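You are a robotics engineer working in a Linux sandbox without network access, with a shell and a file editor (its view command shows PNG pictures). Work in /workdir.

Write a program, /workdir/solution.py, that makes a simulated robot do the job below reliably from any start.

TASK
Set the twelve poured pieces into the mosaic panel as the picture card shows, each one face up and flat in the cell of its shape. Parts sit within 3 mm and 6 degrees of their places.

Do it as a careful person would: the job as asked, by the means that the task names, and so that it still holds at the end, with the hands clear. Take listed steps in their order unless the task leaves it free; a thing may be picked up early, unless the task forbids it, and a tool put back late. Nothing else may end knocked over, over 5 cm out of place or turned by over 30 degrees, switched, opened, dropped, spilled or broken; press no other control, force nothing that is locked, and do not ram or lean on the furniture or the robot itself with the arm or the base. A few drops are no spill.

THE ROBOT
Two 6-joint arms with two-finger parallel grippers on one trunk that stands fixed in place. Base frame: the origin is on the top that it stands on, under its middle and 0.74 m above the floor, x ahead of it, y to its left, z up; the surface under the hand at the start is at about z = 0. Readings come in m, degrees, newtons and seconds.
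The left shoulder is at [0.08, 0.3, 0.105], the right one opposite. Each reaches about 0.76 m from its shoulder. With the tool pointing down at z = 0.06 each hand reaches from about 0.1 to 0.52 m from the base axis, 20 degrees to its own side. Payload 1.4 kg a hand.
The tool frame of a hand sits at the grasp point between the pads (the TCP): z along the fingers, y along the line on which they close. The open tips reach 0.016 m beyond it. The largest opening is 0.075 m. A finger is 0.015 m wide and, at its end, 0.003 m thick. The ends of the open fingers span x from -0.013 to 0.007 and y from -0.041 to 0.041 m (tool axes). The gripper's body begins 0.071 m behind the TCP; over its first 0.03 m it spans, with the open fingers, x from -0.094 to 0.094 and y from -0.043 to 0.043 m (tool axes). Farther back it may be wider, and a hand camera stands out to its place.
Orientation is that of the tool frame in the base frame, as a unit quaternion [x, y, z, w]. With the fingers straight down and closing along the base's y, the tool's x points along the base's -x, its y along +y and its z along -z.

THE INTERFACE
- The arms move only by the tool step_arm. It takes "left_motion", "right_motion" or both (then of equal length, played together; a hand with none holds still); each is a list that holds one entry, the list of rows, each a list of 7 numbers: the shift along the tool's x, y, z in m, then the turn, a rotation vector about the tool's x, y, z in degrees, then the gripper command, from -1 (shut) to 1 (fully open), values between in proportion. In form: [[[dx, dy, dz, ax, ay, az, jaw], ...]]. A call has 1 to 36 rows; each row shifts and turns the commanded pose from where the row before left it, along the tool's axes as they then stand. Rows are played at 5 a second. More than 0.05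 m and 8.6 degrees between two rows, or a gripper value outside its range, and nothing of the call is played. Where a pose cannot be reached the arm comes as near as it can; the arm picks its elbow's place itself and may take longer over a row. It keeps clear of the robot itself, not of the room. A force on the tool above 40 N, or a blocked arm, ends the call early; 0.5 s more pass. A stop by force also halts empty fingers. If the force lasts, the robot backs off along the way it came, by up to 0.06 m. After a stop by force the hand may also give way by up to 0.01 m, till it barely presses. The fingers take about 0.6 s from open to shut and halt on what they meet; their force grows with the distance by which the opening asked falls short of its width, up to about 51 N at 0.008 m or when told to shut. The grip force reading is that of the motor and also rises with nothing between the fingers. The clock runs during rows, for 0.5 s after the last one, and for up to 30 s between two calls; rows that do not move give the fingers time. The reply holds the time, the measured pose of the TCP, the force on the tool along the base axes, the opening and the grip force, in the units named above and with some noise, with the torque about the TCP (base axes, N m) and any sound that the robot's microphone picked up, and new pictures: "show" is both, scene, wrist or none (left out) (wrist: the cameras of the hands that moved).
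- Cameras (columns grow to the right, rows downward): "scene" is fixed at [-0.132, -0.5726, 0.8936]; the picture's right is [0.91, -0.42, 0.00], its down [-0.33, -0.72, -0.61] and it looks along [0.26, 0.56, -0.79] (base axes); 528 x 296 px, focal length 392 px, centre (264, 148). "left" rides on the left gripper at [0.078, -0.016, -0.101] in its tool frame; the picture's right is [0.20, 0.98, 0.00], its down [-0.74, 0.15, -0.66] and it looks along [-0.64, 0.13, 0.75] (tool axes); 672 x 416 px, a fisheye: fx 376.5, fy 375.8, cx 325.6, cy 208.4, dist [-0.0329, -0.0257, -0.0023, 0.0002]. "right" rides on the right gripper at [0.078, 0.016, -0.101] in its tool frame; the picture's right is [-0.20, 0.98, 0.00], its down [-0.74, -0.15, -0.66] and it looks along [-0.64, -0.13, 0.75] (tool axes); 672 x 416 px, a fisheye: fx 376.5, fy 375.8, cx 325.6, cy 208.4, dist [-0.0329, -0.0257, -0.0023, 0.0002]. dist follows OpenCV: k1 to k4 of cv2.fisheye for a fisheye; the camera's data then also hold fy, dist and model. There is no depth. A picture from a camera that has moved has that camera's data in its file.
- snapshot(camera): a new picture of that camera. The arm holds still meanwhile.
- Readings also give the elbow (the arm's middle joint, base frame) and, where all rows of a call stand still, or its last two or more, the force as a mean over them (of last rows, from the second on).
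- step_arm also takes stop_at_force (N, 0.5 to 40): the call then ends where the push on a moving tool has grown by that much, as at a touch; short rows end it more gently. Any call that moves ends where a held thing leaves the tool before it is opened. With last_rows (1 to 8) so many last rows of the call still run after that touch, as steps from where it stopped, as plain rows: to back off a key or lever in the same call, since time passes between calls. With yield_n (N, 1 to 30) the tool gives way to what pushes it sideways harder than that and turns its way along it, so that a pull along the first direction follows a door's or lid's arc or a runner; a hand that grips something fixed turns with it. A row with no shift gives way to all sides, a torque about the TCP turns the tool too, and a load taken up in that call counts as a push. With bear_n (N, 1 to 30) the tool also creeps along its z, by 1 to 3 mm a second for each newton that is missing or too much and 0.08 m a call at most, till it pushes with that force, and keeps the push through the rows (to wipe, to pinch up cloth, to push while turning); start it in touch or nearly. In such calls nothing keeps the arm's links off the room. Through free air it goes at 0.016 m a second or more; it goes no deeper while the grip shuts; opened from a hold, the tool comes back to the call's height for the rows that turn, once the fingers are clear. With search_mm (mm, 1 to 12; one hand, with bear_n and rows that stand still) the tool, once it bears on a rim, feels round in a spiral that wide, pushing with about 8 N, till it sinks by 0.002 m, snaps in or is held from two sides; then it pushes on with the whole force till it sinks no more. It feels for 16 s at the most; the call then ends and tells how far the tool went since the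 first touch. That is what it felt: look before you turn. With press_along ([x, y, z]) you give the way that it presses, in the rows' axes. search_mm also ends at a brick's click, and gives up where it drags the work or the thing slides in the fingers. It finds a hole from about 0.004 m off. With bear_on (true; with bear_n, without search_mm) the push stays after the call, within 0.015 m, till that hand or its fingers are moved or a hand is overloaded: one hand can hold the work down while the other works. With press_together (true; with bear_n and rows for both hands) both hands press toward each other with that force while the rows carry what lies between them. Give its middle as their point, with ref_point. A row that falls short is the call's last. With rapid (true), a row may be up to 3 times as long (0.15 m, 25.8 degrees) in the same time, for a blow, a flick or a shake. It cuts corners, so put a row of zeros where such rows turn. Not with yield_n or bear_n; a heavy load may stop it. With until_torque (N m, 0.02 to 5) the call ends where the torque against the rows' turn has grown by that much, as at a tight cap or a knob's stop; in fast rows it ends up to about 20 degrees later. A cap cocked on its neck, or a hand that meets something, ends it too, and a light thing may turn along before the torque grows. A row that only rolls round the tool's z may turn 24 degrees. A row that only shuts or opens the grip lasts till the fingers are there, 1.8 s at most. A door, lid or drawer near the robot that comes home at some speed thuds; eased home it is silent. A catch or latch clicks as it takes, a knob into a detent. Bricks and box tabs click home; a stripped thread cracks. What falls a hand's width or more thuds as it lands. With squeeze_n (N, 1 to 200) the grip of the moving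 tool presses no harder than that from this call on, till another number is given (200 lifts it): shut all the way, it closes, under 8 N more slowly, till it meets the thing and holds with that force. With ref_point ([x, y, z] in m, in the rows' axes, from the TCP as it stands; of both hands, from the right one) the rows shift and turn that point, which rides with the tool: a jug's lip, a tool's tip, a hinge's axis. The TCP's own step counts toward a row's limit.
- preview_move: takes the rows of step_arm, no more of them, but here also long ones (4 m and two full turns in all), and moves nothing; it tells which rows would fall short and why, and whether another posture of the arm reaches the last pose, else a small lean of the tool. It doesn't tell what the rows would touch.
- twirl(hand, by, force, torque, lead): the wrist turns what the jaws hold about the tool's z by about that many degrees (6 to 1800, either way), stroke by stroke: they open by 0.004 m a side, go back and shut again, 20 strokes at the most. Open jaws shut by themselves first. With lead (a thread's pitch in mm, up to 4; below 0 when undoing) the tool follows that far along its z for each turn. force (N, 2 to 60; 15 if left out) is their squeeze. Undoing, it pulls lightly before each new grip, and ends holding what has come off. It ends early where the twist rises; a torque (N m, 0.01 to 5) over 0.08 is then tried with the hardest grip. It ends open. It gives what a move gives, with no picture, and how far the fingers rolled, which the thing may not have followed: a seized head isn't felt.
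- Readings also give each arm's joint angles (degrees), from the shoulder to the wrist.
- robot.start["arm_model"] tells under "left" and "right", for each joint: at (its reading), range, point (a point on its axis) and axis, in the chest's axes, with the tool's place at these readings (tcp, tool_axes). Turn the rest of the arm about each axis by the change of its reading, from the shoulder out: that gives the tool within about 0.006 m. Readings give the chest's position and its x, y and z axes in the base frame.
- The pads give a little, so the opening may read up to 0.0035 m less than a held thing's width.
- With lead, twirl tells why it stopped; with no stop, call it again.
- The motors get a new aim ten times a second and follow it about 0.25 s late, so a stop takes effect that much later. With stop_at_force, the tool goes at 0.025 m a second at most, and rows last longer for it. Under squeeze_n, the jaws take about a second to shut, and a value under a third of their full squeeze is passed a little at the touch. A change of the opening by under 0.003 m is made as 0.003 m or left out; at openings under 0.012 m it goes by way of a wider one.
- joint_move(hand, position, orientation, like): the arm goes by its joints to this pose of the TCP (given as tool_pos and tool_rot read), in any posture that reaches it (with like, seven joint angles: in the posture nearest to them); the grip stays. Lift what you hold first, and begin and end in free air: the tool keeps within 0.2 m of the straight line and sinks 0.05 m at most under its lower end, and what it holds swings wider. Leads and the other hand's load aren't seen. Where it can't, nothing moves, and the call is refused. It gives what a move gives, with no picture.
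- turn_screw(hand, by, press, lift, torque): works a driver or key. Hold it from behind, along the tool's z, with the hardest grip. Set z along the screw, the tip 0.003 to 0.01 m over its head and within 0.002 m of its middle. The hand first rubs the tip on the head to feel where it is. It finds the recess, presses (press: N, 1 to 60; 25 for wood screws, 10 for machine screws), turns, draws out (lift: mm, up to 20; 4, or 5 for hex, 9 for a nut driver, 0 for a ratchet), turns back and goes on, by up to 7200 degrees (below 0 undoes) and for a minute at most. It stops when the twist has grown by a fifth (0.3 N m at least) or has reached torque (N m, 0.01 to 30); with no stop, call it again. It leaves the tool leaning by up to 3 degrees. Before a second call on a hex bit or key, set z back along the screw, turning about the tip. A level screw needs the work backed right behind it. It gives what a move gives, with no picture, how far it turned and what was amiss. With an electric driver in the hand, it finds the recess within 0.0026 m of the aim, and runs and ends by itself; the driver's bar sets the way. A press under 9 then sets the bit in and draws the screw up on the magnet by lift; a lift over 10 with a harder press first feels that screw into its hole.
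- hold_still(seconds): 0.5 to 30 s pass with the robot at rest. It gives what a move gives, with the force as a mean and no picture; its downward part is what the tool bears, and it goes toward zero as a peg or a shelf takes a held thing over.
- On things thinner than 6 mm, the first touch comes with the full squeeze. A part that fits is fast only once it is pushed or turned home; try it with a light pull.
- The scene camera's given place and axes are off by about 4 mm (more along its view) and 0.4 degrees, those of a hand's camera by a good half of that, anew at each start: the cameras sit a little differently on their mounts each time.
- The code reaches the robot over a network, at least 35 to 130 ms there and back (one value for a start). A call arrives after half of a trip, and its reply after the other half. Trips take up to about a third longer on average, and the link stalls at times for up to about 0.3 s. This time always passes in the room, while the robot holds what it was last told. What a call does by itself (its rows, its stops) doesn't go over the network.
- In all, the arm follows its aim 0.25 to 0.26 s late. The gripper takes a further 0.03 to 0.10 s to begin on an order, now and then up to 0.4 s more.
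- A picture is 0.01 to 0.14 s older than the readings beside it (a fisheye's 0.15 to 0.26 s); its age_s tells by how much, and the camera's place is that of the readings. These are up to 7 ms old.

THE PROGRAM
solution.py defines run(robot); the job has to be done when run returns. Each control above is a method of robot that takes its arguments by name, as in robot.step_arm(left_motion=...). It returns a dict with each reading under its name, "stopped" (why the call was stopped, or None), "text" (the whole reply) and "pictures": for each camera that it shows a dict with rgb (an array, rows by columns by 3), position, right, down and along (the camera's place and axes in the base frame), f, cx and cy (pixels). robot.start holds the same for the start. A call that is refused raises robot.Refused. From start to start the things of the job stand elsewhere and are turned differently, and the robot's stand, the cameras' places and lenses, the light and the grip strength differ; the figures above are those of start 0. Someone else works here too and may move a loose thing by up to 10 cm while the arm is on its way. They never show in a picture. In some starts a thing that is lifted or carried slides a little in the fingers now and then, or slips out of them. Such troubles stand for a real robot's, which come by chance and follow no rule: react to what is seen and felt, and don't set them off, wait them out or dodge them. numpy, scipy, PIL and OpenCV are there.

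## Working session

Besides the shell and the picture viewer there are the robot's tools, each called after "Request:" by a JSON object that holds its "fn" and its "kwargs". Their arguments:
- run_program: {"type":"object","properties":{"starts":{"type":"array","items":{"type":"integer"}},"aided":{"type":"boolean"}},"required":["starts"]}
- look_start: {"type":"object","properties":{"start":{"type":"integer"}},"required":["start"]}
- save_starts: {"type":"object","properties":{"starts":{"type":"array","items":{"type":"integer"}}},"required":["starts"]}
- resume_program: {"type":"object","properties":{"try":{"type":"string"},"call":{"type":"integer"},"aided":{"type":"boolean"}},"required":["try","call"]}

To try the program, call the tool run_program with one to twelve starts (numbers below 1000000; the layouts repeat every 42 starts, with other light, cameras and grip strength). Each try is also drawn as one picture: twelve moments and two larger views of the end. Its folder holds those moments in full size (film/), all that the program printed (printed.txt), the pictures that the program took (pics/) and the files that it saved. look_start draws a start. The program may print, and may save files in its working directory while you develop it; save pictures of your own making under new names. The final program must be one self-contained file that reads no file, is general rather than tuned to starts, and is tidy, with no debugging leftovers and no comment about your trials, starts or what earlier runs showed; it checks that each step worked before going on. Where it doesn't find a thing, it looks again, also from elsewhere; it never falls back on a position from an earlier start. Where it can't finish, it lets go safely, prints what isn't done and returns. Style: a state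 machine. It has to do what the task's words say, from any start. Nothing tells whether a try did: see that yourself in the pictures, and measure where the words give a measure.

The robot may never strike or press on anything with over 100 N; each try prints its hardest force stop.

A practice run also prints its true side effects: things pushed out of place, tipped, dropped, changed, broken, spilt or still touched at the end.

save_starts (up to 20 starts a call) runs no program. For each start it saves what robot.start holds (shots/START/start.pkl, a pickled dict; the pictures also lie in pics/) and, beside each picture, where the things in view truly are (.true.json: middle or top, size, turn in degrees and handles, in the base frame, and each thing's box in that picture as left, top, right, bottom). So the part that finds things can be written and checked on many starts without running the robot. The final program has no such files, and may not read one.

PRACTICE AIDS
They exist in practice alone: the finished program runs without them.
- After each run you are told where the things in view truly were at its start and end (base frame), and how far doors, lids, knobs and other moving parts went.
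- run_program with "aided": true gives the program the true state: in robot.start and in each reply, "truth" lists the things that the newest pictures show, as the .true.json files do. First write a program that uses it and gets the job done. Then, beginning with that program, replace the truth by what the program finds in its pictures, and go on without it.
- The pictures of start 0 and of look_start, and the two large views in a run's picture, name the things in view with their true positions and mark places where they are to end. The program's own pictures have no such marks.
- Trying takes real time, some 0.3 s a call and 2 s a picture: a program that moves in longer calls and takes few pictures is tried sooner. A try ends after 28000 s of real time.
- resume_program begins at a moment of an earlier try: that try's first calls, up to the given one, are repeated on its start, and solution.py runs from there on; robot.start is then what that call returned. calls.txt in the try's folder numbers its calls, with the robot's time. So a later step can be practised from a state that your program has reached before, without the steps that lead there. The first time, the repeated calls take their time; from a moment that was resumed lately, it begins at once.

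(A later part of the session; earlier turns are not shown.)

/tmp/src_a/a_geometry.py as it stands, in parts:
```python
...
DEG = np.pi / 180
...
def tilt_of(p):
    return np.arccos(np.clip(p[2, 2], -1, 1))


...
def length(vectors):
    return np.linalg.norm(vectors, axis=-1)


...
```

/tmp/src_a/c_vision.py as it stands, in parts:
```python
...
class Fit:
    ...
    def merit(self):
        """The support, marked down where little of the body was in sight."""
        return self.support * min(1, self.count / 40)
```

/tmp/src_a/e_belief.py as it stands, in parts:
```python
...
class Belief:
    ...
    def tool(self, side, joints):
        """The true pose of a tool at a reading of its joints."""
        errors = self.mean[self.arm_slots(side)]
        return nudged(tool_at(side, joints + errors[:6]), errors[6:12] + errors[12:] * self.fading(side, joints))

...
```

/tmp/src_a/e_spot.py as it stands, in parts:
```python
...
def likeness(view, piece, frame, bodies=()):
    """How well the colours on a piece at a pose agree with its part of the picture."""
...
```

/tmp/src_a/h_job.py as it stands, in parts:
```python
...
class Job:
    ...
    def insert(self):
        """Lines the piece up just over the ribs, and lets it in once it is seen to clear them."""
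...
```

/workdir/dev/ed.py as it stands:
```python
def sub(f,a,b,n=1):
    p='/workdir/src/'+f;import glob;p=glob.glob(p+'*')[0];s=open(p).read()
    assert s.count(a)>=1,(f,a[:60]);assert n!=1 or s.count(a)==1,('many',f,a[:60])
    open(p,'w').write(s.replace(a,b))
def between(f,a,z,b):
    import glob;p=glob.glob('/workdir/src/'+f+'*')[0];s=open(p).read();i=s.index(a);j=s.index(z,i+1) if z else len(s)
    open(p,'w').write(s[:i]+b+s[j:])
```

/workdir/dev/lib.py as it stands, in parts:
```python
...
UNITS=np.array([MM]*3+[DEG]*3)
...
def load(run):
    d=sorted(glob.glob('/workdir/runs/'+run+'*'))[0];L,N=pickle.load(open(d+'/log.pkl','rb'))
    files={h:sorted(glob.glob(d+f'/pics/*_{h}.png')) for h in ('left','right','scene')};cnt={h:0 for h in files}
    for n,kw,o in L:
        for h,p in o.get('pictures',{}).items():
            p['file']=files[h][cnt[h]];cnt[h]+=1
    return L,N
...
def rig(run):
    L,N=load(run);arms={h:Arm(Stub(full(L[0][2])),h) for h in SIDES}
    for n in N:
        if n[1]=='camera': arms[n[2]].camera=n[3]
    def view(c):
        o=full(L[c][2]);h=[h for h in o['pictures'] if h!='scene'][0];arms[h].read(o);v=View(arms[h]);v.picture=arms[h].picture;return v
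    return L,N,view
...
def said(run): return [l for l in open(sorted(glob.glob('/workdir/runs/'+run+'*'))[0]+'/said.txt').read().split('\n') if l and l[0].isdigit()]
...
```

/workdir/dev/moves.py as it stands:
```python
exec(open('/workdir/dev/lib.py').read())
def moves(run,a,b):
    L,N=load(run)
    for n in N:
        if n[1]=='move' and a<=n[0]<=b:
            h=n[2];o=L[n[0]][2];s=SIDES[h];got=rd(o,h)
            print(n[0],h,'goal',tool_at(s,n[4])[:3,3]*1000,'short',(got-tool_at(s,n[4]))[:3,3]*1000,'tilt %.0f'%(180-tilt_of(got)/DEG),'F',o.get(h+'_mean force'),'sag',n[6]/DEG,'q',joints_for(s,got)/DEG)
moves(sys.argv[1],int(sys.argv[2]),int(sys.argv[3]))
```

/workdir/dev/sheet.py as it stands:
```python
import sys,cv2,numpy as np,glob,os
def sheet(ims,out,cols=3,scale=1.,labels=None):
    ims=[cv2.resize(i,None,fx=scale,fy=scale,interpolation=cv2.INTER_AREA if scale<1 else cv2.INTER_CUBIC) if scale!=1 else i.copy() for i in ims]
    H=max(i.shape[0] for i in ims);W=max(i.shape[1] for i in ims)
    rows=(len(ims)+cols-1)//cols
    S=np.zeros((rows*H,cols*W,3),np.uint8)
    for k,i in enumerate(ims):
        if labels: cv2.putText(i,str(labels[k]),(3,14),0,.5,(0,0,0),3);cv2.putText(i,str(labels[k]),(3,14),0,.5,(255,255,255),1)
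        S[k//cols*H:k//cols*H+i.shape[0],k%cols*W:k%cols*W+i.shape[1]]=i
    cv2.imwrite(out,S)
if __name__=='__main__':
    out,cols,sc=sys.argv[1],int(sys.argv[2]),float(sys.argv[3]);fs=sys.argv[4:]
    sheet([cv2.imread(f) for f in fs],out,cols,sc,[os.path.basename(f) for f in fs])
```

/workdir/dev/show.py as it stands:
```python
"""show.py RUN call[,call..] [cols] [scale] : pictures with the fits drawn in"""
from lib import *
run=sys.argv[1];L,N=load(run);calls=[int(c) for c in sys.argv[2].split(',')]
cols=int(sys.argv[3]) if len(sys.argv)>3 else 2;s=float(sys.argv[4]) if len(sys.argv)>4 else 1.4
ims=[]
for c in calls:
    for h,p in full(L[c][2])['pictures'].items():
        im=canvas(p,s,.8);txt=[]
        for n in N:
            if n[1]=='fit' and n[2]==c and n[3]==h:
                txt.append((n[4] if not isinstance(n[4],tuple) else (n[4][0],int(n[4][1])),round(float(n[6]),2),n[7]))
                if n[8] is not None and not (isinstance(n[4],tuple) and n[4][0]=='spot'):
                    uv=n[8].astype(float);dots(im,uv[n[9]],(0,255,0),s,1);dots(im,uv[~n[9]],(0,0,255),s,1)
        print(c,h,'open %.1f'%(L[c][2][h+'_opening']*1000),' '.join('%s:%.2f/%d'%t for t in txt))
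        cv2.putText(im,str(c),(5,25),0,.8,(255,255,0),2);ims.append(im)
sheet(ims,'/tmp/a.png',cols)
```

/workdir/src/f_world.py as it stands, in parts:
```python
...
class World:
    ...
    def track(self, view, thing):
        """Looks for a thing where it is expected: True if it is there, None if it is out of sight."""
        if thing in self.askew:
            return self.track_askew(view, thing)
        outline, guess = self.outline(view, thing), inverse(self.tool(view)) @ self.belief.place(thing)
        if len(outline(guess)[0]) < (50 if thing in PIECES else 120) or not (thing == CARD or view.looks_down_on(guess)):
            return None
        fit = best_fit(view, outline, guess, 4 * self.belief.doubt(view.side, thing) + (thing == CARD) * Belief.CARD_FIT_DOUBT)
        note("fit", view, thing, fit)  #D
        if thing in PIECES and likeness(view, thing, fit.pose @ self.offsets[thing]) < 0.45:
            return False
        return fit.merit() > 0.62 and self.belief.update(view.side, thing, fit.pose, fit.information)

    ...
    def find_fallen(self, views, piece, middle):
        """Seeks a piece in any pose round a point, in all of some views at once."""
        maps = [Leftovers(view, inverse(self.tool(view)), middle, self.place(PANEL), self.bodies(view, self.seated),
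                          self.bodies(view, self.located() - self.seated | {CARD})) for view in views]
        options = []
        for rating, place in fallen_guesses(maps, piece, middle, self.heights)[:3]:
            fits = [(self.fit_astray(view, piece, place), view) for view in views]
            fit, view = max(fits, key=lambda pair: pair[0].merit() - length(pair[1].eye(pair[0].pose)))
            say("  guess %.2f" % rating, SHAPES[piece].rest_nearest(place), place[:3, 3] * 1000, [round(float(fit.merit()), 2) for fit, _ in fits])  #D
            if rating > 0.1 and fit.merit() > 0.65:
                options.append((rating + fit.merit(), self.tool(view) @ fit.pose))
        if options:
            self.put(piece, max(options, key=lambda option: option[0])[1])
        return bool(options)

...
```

View /tmp/a.png

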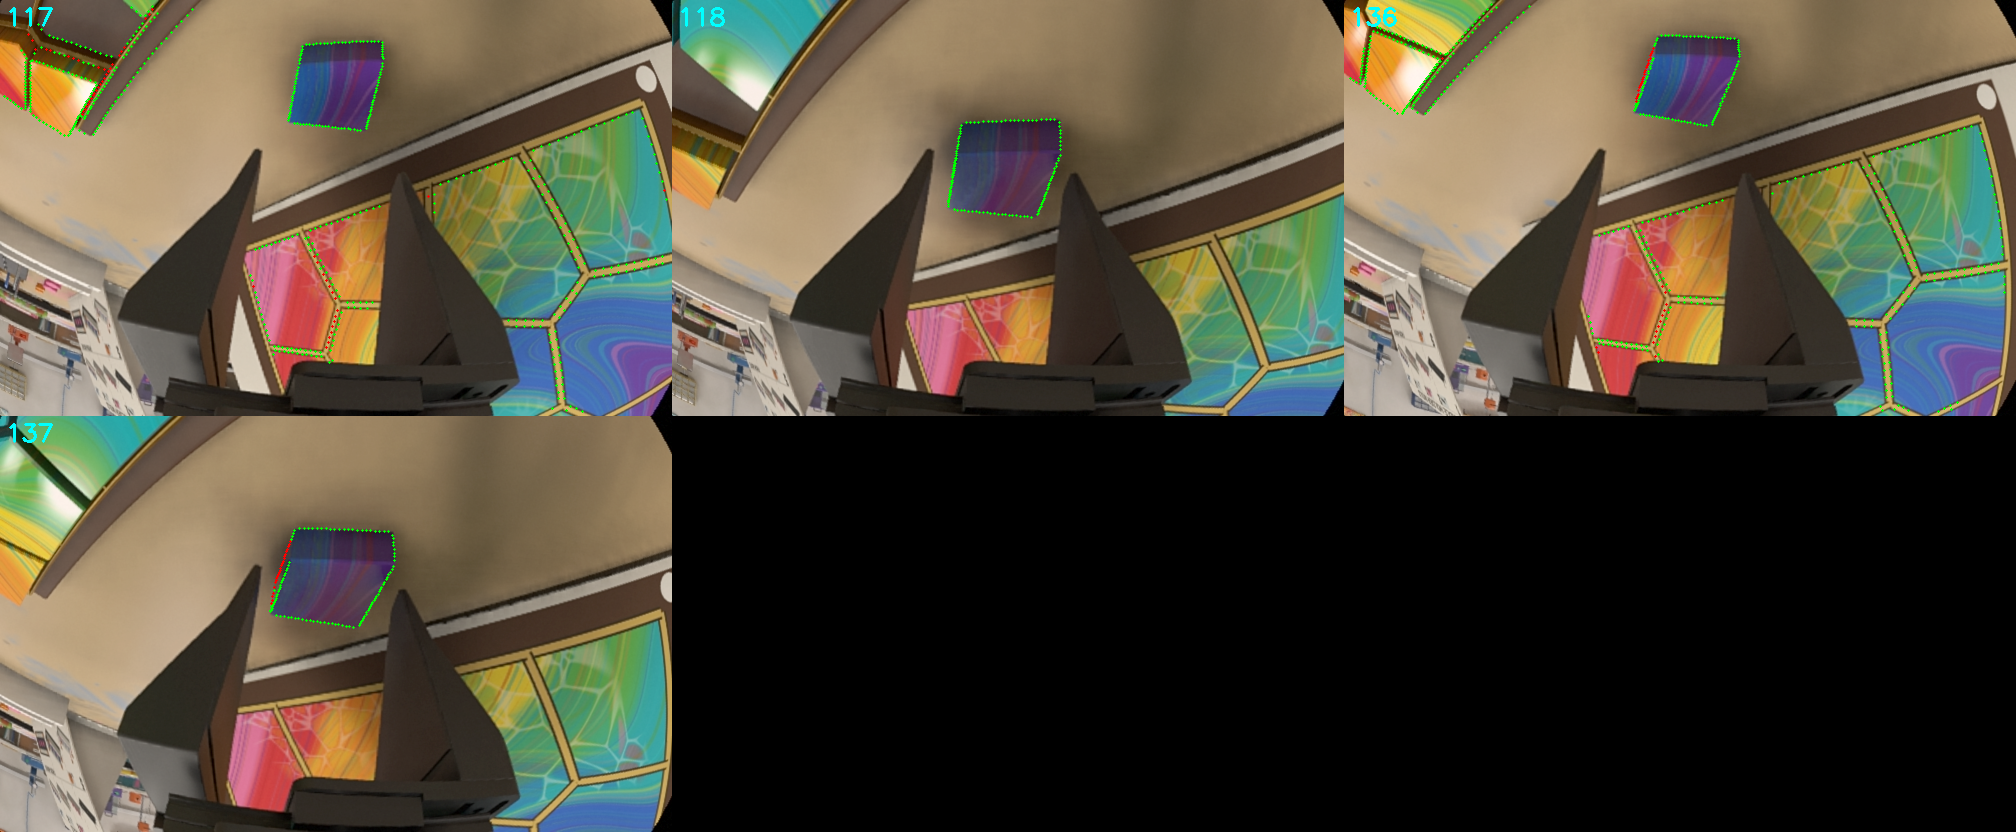

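```bash
cd /workdir/dev && cat > /tmp/t9.py <<'EOF'
import sys; sys.path.insert(0,"/workdir/dev")
from lib import *
L,N,view=rig('019_start3')
for n in N:
    if n[1]=='fit' and n[2] in (117,118,136,137,157,158,159,160,161,162) and n[4]==8:
        v=view(n[2]);print(n[2],'like %.2f'%likeness(v,8,n[5]),'sup %.2f'%n[6],n[5][:3,3]*1000,'read z %.1f'%(L[n[2]][2]['left_tool_pos'][2]*1000), 'tilt',tilt_of(v.arm.tool@n[5])/DEG)
    if n[1]=='update' and n[0] in (117,118,136,137,157,158,159,160,161,162): print('   ',n[0],n[3],n[4]/UNITS,round(n[5],1))
EOF
python /tmp/t9.py; python moves.py 019_start3 157 162; python show.py 019_start3 157,158,159,160,161,162 3 1
```

```text
    117 12 [-3.06  0.38 -0.49  0.54  0.4   0.17] 3.3
    117 13 [ 2.76 -0.52 -2.32  0.87 -0.6  -0.5 ] 1.1
117 like 0.79 sup 1.00 [19.82 -0.57 67.05] read z 72.0 tilt 2.0335380327435684
    117 8 [ 2.34  0.13 -1.49 -0.29 -0.3  -0.06] 3.9
118 like 0.44 sup 1.00 [ 2.37  0.08 23.95] read z 25.5 tilt 2.300567492309109
    136 12 [-1.93  1.63  0.23  0.36  0.73  0.38] 3.5
    136 13 [-0.41  0.28 -2.18  1.08 -0.52 -0.27] 0.6
136 like 0.77 sup 0.81 [23.56  1.75 67.34] read z 73.0 tilt 1.6975508627571694
    136 8 [-0.5  -0.34 -1.32  0.02 -0.05  0.15] 2.3
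137 like 0.41 sup 0.80 [ 4.63 -0.53 25.86] read z 27.5 tilt 2.3326978504296805
    157 12 [-0.84  2.31  0.02  0.05 -0.85  0.2 ] 3.2
    157 13 [ 2.43 -2.16 -1.71  0.75  0.09 -0.17] 0.8
157 like 0.83 sup 1.00 [-10.33  -0.97  68.24] read z 68.7 tilt 1.7655996136997887
    157 8 [ 0.11 -0.84 -0.08 -0.07  0.73  0.16] 1.3
158 like 0.79 sup 1.00 [-3.82  3.24 19.34] read z 19.8 tilt 1.8411537020808557
    158 8 [0.99 0.47 0.29 0.16 0.57 0.38] 1.5
159 like 0.81 sup 1.00 [-6.21 -1.13 31.4 ] read z 32.0 tilt 2.11640132351111
    159 8 [ 1.04  0.32 -0.04  0.27  0.24 -0.09] 1.8
160 like 0.80 sup 1.00 [-5.3   0.6  28.06] read z 28.0 tilt 1.8972079276444853
    160 8 [-0.6   0.14 -0.57  0.07  0.44 -0.02] 2.1
161 like 0.80 sup 1.00 [-4.1   2.23 22.13] read z 21.9 tilt 1.8908638098690997
    161 8 [ 1.27 -0.21 -0.3   0.12  0.4   0.06] 2.7
162 like 0.81 sup 1.00 [-5.19 -1.1  30.18] read z 30.2 tilt 1.9259357981036815
    162 8 [-0.27  0.25  0.08  0.24  0.38  0.05] 0.2
157 left goal [486.46  42.41  66.97] short [ 0.84 -0.41  1.73] tilt 8 F [-2.67, 2.35, -0.99] sag [-0.08 -0.03 -0.04 -0.04 -0.14  0.  ] q [ 38.84  53.43  41.57  83.04  98.23 -97.02]
158 left goal [487.55  44.08  25.78] short [-1.65  1.22 -5.98] tilt 8 F [1.24, -1.18, 0.25] sag [-0.07  0.15 -0.15  0.15 -0.15  0.01] q [ 38.52  52.49  54.31  71.95  97.85 -97.13]
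159 left goal [486.99  43.01  26.04] short [ 1.01 -1.21  5.96] tilt 8 F [0.9, -0.59, -0.12] sag [-0.09 -0.08 -0.53  0.33 -0.2   0.  ] q [ 38.68  52.09  52.32  73.12  97.81 -96.44]
160 left goal [486.41  42.15  26.03] short [0.89 0.85 1.97] tilt 8 F [-0.18, 0.23, 0.41] sag [-0.1   0.08 -0.02  0.01 -0.16 -0.16] q [ 38.62  52.25  52.91  72.85  97.82 -96.87]
161 left goal [486.9   42.5   25.68] short [-1.8   0.8  -3.78] tilt 8 F [1.49, -1.3, 0.11] sag [-0.02  0.11  0.19 -0.19 -0.16 -0.05] q [ 38.74  52.22  54.32  71.89  97.79 -96.82]
162 left goal [485.8   41.84  25.5 ] short [ 1.4  -0.94  4.7 ] tilt 8 F [-2.26, 2.37, -0.22] sag [-0.03  0.19 -0.44  0.16 -0.11 -0.03] q [ 38.9   52.26  52.47  73.04  98.07 -96.72]
157 left open 57.0 12:0.90/637 13:0.91/183 ('spot', 8):1.00/140 8:1.00/140
158 left open 57.0 8:1.00/112
159 left open 57.0 8:1.00/112
160 left open 57.0 8:1.00/112
161 left open 57.0 8:1.00/112
162 left open 57.0 8:1.00/112
```

View /tmp/a.png

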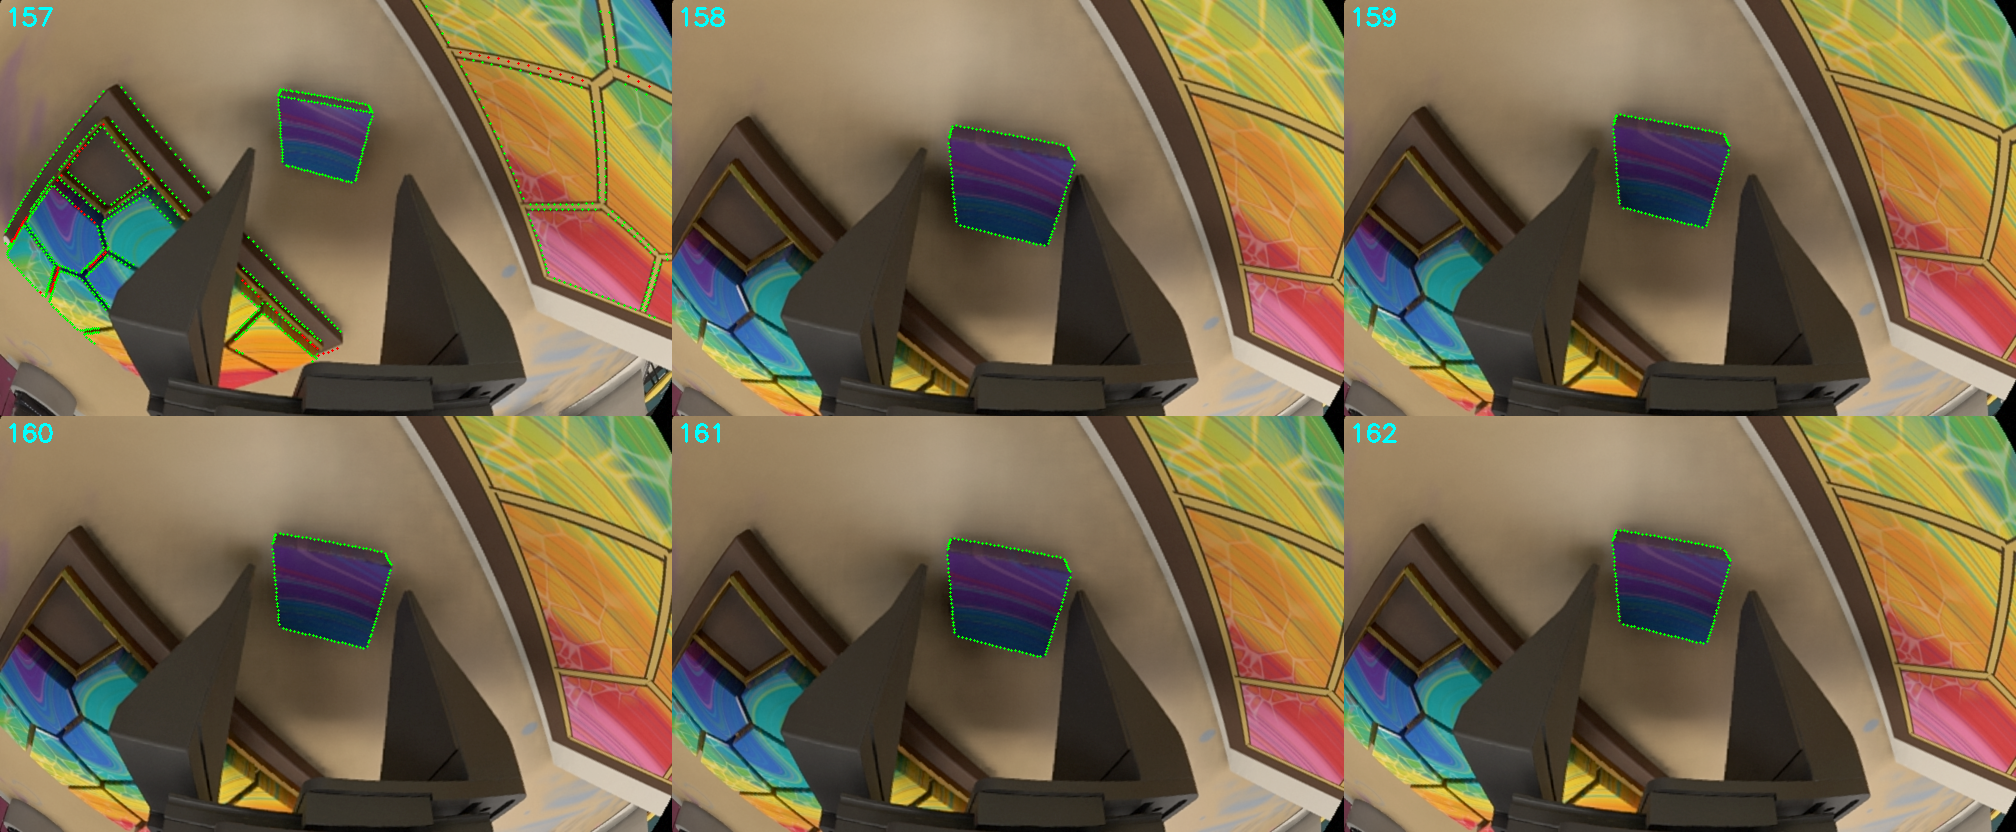

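```bash
cd /workdir/dev && cat > /tmp/t10.py <<'EOF'
import sys; sys.path.insert(0,"/workdir/dev")
from lib import *
import re
G=collections.Counter();I=collections.Counter();last=[]
for run in sorted(glob.glob('/workdir/runs/01[89]_*')):
    S=said(os.path.basename(run));g=i=0;gi=[];ii=[]
    for l in S:
        w=l.split()
        if w[1]=='error': g+=1;s=float(w[-1])
        elif w[1]=='near': i+=1
        elif l.split(' ',1)[1][0]!=' ':
            if g: G[g]+=1;last.append(s);gi.append(g)
            if i: I[i]+=1;ii.append(i)
            g=i=0
    print(os.path.basename(run),'%.1f %.1f'%(np.mean(gi),np.mean(ii)),end=' | ')
print();print(sorted(G.items()),sorted(I.items()),np.percentile(last,[0,1,5,50,95,99,100]))
D=pickle.load(open('/tmp/t8.pkl','rb'));print(len(D))
def good(d,c):
    t=d['tr'];return abs(c['tilt']-t[3])<6 and abs(c['c'][2]-t[1][2])<.004 and length(c['c'][:2]-t[1][:2])<.03
def cur(d):
    o=[]
    for gi in range(3):
        cs=[c for c in d['C'] if c['gi']==gi]
        if not cs: continue
        c=max(cs,key=lambda c:c['merit']-c['dist'])
        if c['rating']>.1 and c['merit']>.65:o.append((c['rating']+c['merit'],c))
    return max(o,key=lambda x:x[0])[1] if o else None
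def rule(f,n=3):
    def r(d):
        o=[c for c in d['C'] if c['gi']<n and c['rating']>.1 and c['merit']>.65]
        return max(o,key=f) if o else None
    return r
R={'cur':cur,'r+m':rule(lambda c:c['rating']+c['merit']-c['dist']),'r+2m':rule(lambda c:c['rating']+2*c['merit']-c['dist']),'r+3m':rule(lambda c:c['rating']+3*c['merit']-c['dist']),'r+5m':rule(lambda c:c['rating']+5*c['merit']-c['dist']),
 'rs+m':rule(lambda c:np.mean(c['rs'])+c['merit']-c['dist']),'rs+2m':rule(lambda c:np.mean(c['rs'])+2*c['merit']-c['dist']),'own+m':rule(lambda c:c['rs'][c['vi']]+c['merit']),
 'o':rule(lambda c:np.mean(c['others'])+c['merit']),'r+o':rule(lambda c:c['rating']+np.mean(c['others'])+c['merit']),'r+2o':rule(lambda c:c['rating']+2*np.mean(c['others'])+2*c['merit']),'rs+o':rule(lambda c:np.mean(c['rs'])+np.mean(c['others'])+c['merit']),
 'oracle':lambda d:([c for c in d['C'] if good(d,c) and c['merit']>.65] or [None])[0]}
for k,r in R.items():
    res=[(d,r(d)) for d in D]
    print(k,'good',sum(c is not None and good(d,c) for d,c in res),'bad',sum(c is not None and not good(d,c) for d,c in res),'none',sum(c is None for d,c in res))
for d in D:
    c=R['r+3m'](d)
    if c is None or not good(d,c): print(d['run'],d['cs'],d['seed'],d['k'],np.array(d['tr'][1])*1000,d['tr'][3],None if c is None else ((c['c']-d['tr'][1])*1000,round(c['tilt']),round(c['rating'],2),round(c['merit'],2)), 'oracle' if R['oracle'](d) else '')
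EOF
python /tmp/t10.py
```

```text
018_start22 1.6 3.2 | 018_start23 1.4 4.3 | 018_start24 1.3 2.6 | 018_start25 2.1 2.9 | 018_start26 1.7 3.4 | 018_start27 2.2 4.4 | 018_start28 2.1 2.8 | 018_start30 1.7 3.2 | 018_start32 1.5 3.2 | 018_start37 1.9 3.2 | 018_start39 1.6 3.1 | 018_start7 1.5 3.4 | 019_start12 1.5 2.7 | 019_start14 1.2 3.2 | 019_start26 1.5 3.2 | 019_start3 1.9 3.6 | 019_start33 1.5 2.8 | 019_start34 2.0 3.3 | 019_start35 1.8 4.6 | 019_start36 1.4 4.0 | 019_start38 1.9 3.5 | 019_start39 1.8 3.1 | 019_start40 1.7 3.2 | 019_start41 1.9 2.6 | 
[(1, 203), (2, 98), (3, 30), (4, 9), (5, 14)] [(2, 101), (3, 96), (4, 35), (5, 32), (6, 13), (7, 6), (8, 6)] [-4.6 -0.8 -0.7  0.2  1.   1.2  1.3]
114
cur good 98 bad 8 none 8
r+m good 98 bad 8 none 8
r+2m good 100 bad 6 none 8
r+3m good 103 bad 3 none 8
r+5m good 103 bad 3 none 8
rs+m good 103 bad 3 none 8
rs+2m good 103 bad 3 none 8
own+m good 97 bad 9 none 8
o good 99 bad 7 none 8
r+o good 101 bad 5 none 8
r+2o good 101 bad 5 none 8
rs+o good 102 bad 4 none 8
oracle good 103 bad 0 none 11
015_start7 [49, 50, 51] 0 10 [264. 252.   8.] 180 None 
015_start7 [49, 50, 51] 1 10 [264. 252.   8.] 180 None 
016_start11 [104, 105, 106] 1 4 [ 329. -190.    8.] 180 None 
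016_start11 [237, 238, 239] 0 10 [450. 436.  38.] 4 None 
016_start11 [237, 238, 239] 1 10 [450. 436.  38.] 4 None 
016_start11 [237, 238, 239] 2 10 [450. 436.  38.] 4 None 
016_start18 [105, 106, 107] 1 1 [ 55. -49.   8.] 180 None 
017_start11 [48, 49, 50] 0 6 [466. 197.  18.] 31 (array([ 11.91, -13.56,   1.49]), 11, np.float64(0.36), np.float64(0.71)) 
017_start11 [48, 49, 50] 1 6 [466. 197.  18.] 31 None 
017_start16 [44, 45, 46] 0 2 [249.   0.  17.] 90 (array([163.1 , 240.27,  14.97]), 166, np.float64(0.16), np.float64(0.77)) 
017_start16 [44, 45, 46] 1 2 [249.   0.  17.] 90 (array([168.61, 233.35,   9.78]), 167, np.float64(0.18), np.float64(0.8)) 
```

```bash
cd /workdir/dev && cat > /tmp/p2.py <<'EOF'
import sys; sys.path.insert(0,'/workdir/dev')
from ed import *
sub('f_','options.append((rating + fit.merit(), ','options.append((rating + 3 * fit.merit(), ')
sub('f_','likeness(view, thing, fit.pose @ self.offsets[thing]) < 0.45','likeness(view, thing, fit.pose @ self.offsets[thing]) < 0.35')
EOF
python /tmp/p2.py; cat > lint.py <<'EOF'
import ast,re,glob,collections,sys
src=[(f.split('/')[-1],i+1,l.rstrip('\n')) for f in sorted(glob.glob('/workdir/src/[a-z]_*.py')) for i,l in enumerate(open(f)) if not l.rstrip().endswith('#D')]
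s='\n'.join(l for _,_,l in src)+'\n';t=ast.parse(s)
for f,i,l in src:
    if len(l)>120 or l!=l.rstrip(): print(f,i,len(l),l)
loads=collections.Counter(n.id for n in ast.walk(t) if isinstance(n,ast.Name) and isinstance(n.ctx,ast.Load))+collections.Counter(n.attr for n in ast.walk(t) if isinstance(n,ast.Attribute) and isinstance(n.ctx,ast.Load))
for n in ast.walk(t):
    name=getattr(n,'name',None) if isinstance(n,(ast.FunctionDef,ast.ClassDef)) else n.id if isinstance(n,ast.Name) and isinstance(n.ctx,ast.Store) else n.attr if isinstance(n,ast.Attribute) and isinstance(n.ctx,ast.Store) else None
    if isinstance(n,ast.alias): name=n.asname or n.name
    if name and not loads[name] and not name.startswith('_') and name!='run': print('unused',name,src[n.lineno-1][:2])
for fn in ast.walk(t):
    if isinstance(fn,ast.FunctionDef):
        used={n.id for n in ast.walk(fn) if isinstance(n,ast.Name) and isinstance(n.ctx,ast.Load)}
        for v in [a.arg for a in fn.args.args]+[n.id for n in ast.walk(fn) if isinstance(n,ast.Name) and isinstance(n.ctx,ast.Store)]:
            if v not in used and v not in('_','self'): print('unused local',fn.name,v)
import builtins
defined={n.id for n in ast.walk(t) if isinstance(n,ast.Name) and isinstance(n.ctx,ast.Store)}|{n.name for n in ast.walk(t) if isinstance(n,(ast.FunctionDef,ast.ClassDef,ast.ExceptHandler))}|{n.arg for n in ast.walk(t) if isinstance(n,ast.arg)}|{n.asname or n.name for n in ast.walk(t) if isinstance(n,ast.alias)}|set(dir(builtins))
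print('undefined',{n.id for n in ast.walk(t) if isinstance(n,ast.Name)}-defined)
for n in ast.walk(t):
    if isinstance(n,ast.ExceptHandler) and n.name and not any(isinstance(m,ast.Name) and m.id==n.name for m in ast.walk(n)): print('unused exception name',n.name)
print(len(src),'lines')
EOF
python lint.py
```

```text
b_model.py 98 129             self.perches.append(nudged(shift(2.5 * MM * x, 2.5 * MM * y, far * np.sin(lean)), (0, 0, 0, lean * y, -lean * x, 0)))
b_model.py 121 127 CARD_SOLID = Solid([(x, y, z) for x in (-0.21, 0.21) for y, z in ((0, 0), (0, 0.008), (0.148, 0.265), (0.193, 0))], shortest=1)
d_arm.py 128 121             reply = self.robot.step_arm(**{self.hand + "_motion": [part]}, show="wrist" if look and not rows else "none")
e_spot.py 57 124     return (facing @ (seen * shape.paint).sum(1) + 2) / (facing @ (length(seen) * 2 ** 0.5 + 0.1 * length(shape.paint)) + 2)
e_spot.py 109 131         low, label, high = (np.array([moved(to_tool, at_height(front + side * across, z)) for side in (-1, 0, 1) for z in heights])
e_spot.py 154 128         cells = ((self.carried(points, self.LEVEL)[..., :2] - self.corner) / self.CELL + 0.5).astype(int).clip(0, 2 * self.HALF)
e_spot.py 162 134         skin, normals, wanted, edges = (each[::thinning] for each in (shape.skin, shape.normals, shape.paint, shape.solid.edges[::3]))
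e_spot.py 182 122                            for points in (shape.outline.inset(1.5 * MM).rim(3 * MM), shape.outline.fill(9 * MM, 5 * MM))])
e_spot.py 194 122         return np.mean([each.rate(shape, turns, positions, thinning) for each in maps], 0) - 0.2 * length(samples[:, 3:5])
f_world.py 82 121     fits = [Fit(view, finger_outline(view), np.eye(4), doubt_of(2.5, 3, 0.25, 0.25), (14, 9, 5, 3, 2)) for view in views]
f_world.py 133 128             options += [(fit.support + self.match(view, fit.pose), fit) for fit in fits if self.match(view, fit.pose) > unmoved]
f_world.py 215 124         return np.max([panel] + [SHAPES[piece].solid.top(self.place(piece), points) for piece in self.located() - {but}], 0)
f_world.py 245 121         if len(outline(guess)[0]) < (50 if thing in PIECES else 120) or not (thing == CARD or view.looks_down_on(guess)):
f_world.py 247 127         fit = best_fit(view, outline, guess, 4 * self.belief.doubt(view.side, thing) + (thing == CARD) * Belief.CARD_FIT_DOUBT)
f_world.py 263 122         return piece in self.askew and not apart(raised(SHAPES[piece].seat, 4 * MM), self.offsets[piece], 0.013, 25 * DEG)
f_world.py 311 123         guesses = [(score, view, place) for view in views for score, place in panel_guesses(view, inverse(self.tool(view)))
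f_world.py 329 128                     fit = Fit(view, piece_outline(view, piece, bodies), to_tool @ place, doubt_of(6, 6, 3, 8), (12, 8, 5, 3, 2))
f_world.py 333 127                         sightings.append((quality - 0.2 * length(view.eye(fit.pose)), piece, view, self.tool(view) @ fit.pose))
g_plan.py 190 135         centres = np.concatenate([moved(self.world.belief.tool(side, joints), balls[:, :3]), [elbow, (elbow + bend) / 2, bend, wrist]])
g_plan.py 198 124         posts = [((0, 0), 0.045, 0.1)] + [(middle, BOTTLE_RADIUS + 10 * MM, BOTTLE_HEIGHT) for middle in self.world.bottles]
g_plan.py 199 123         gaps = [np.maximum(length(centres[:, :2] - middle) - radius, centres[:, 2] - top) for middle, radius, top in posts]
g_plan.py 217 121         cost = np.inf if self.bars(piece, place, lambda *way: way == (side, grasp)) else self.rate(side, tool, grasp.gap)
g_plan.py 236 130         return cheapest(pick._replace(cost=pick.cost + self.pick_cost(pick.side, pick.piece, pick.grasp, spot) + extra, spot=spot)
g_plan.py 270 122         turnings = [Plan(25, piece, side, grasp, None) for side in SIDES.values() for grasp in turning_grasps(piece)[:12]]
g_plan.py 272 134         for rest, (crowding, point), yaw in itertools.product({pick.grasp.rest for pick in picks}, self.free_spots(piece), YAWS[::4]):
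g_plan.py 275 128             for first in self.leading_to(spot, [pick for pick in picks if pick.grasp.rest == rest], crowding + 2 * way + 2)[:1]:
g_plan.py 277 140                     [20 + 25 * rest + 30 * way] + [plan.cost + self.pick_cost(plan.side, piece, plan.grasp, spot) for plan in onward[rest]])
g_plan.py 298 139         touches, grasps = ([from_behind(way) if rest == FACE_DOWN else way for way in ways] for ways in (TOUCHES, FIRM_GRASPS[piece][::3]))
g_plan.py 302 129             room = self.free_room(spread(place[:3, 3], spot[:3, 3], 0.01)[3:], piece).min() if piece in self.world.loose() else 1
g_plan.py 312 129         return self.leading_to(self.world.place(PANEL) @ SHAPES[piece].seat, self.picks(piece, TOUCHES, self.world.place(piece)))
g_plan.py 335 121             return self.clearance(side, joints, gap) - min(0.035, *(room + 0.2 * length(here - at) for room, at in ends))
h_job.py 41 121         print(f"Not done: pieces {undone} are not seen flat in their cells." if undone else "All twelve pieces are set.")
h_job.py 109 127         points = np.concatenate([moved(levelled(place), at_height(PATCH[::4, ::4].reshape(-1, 2) * 2, 0)) for place in places])
h_job.py 111 124         postures = [(side, joints - np.eye(6)[0] * np.sign(joints[0]) * aside) for side in self.arms for joints in OUTLOOKS]
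h_job.py 287 123         return raised(self.world.place(PANEL) @ SHAPES[self.piece].seat, height - FLOOR) @ inverse(self.world.load.in_hand)
h_job.py 302 131         if length(slid[3:5]) > 12 * DEG or slid[2] > 5 * MM or slack(self.belief.joints(self.arm.side, self.over_cell(FLOOR))) < 0:
undefined set()
unused exception name reason
2158 lines
```

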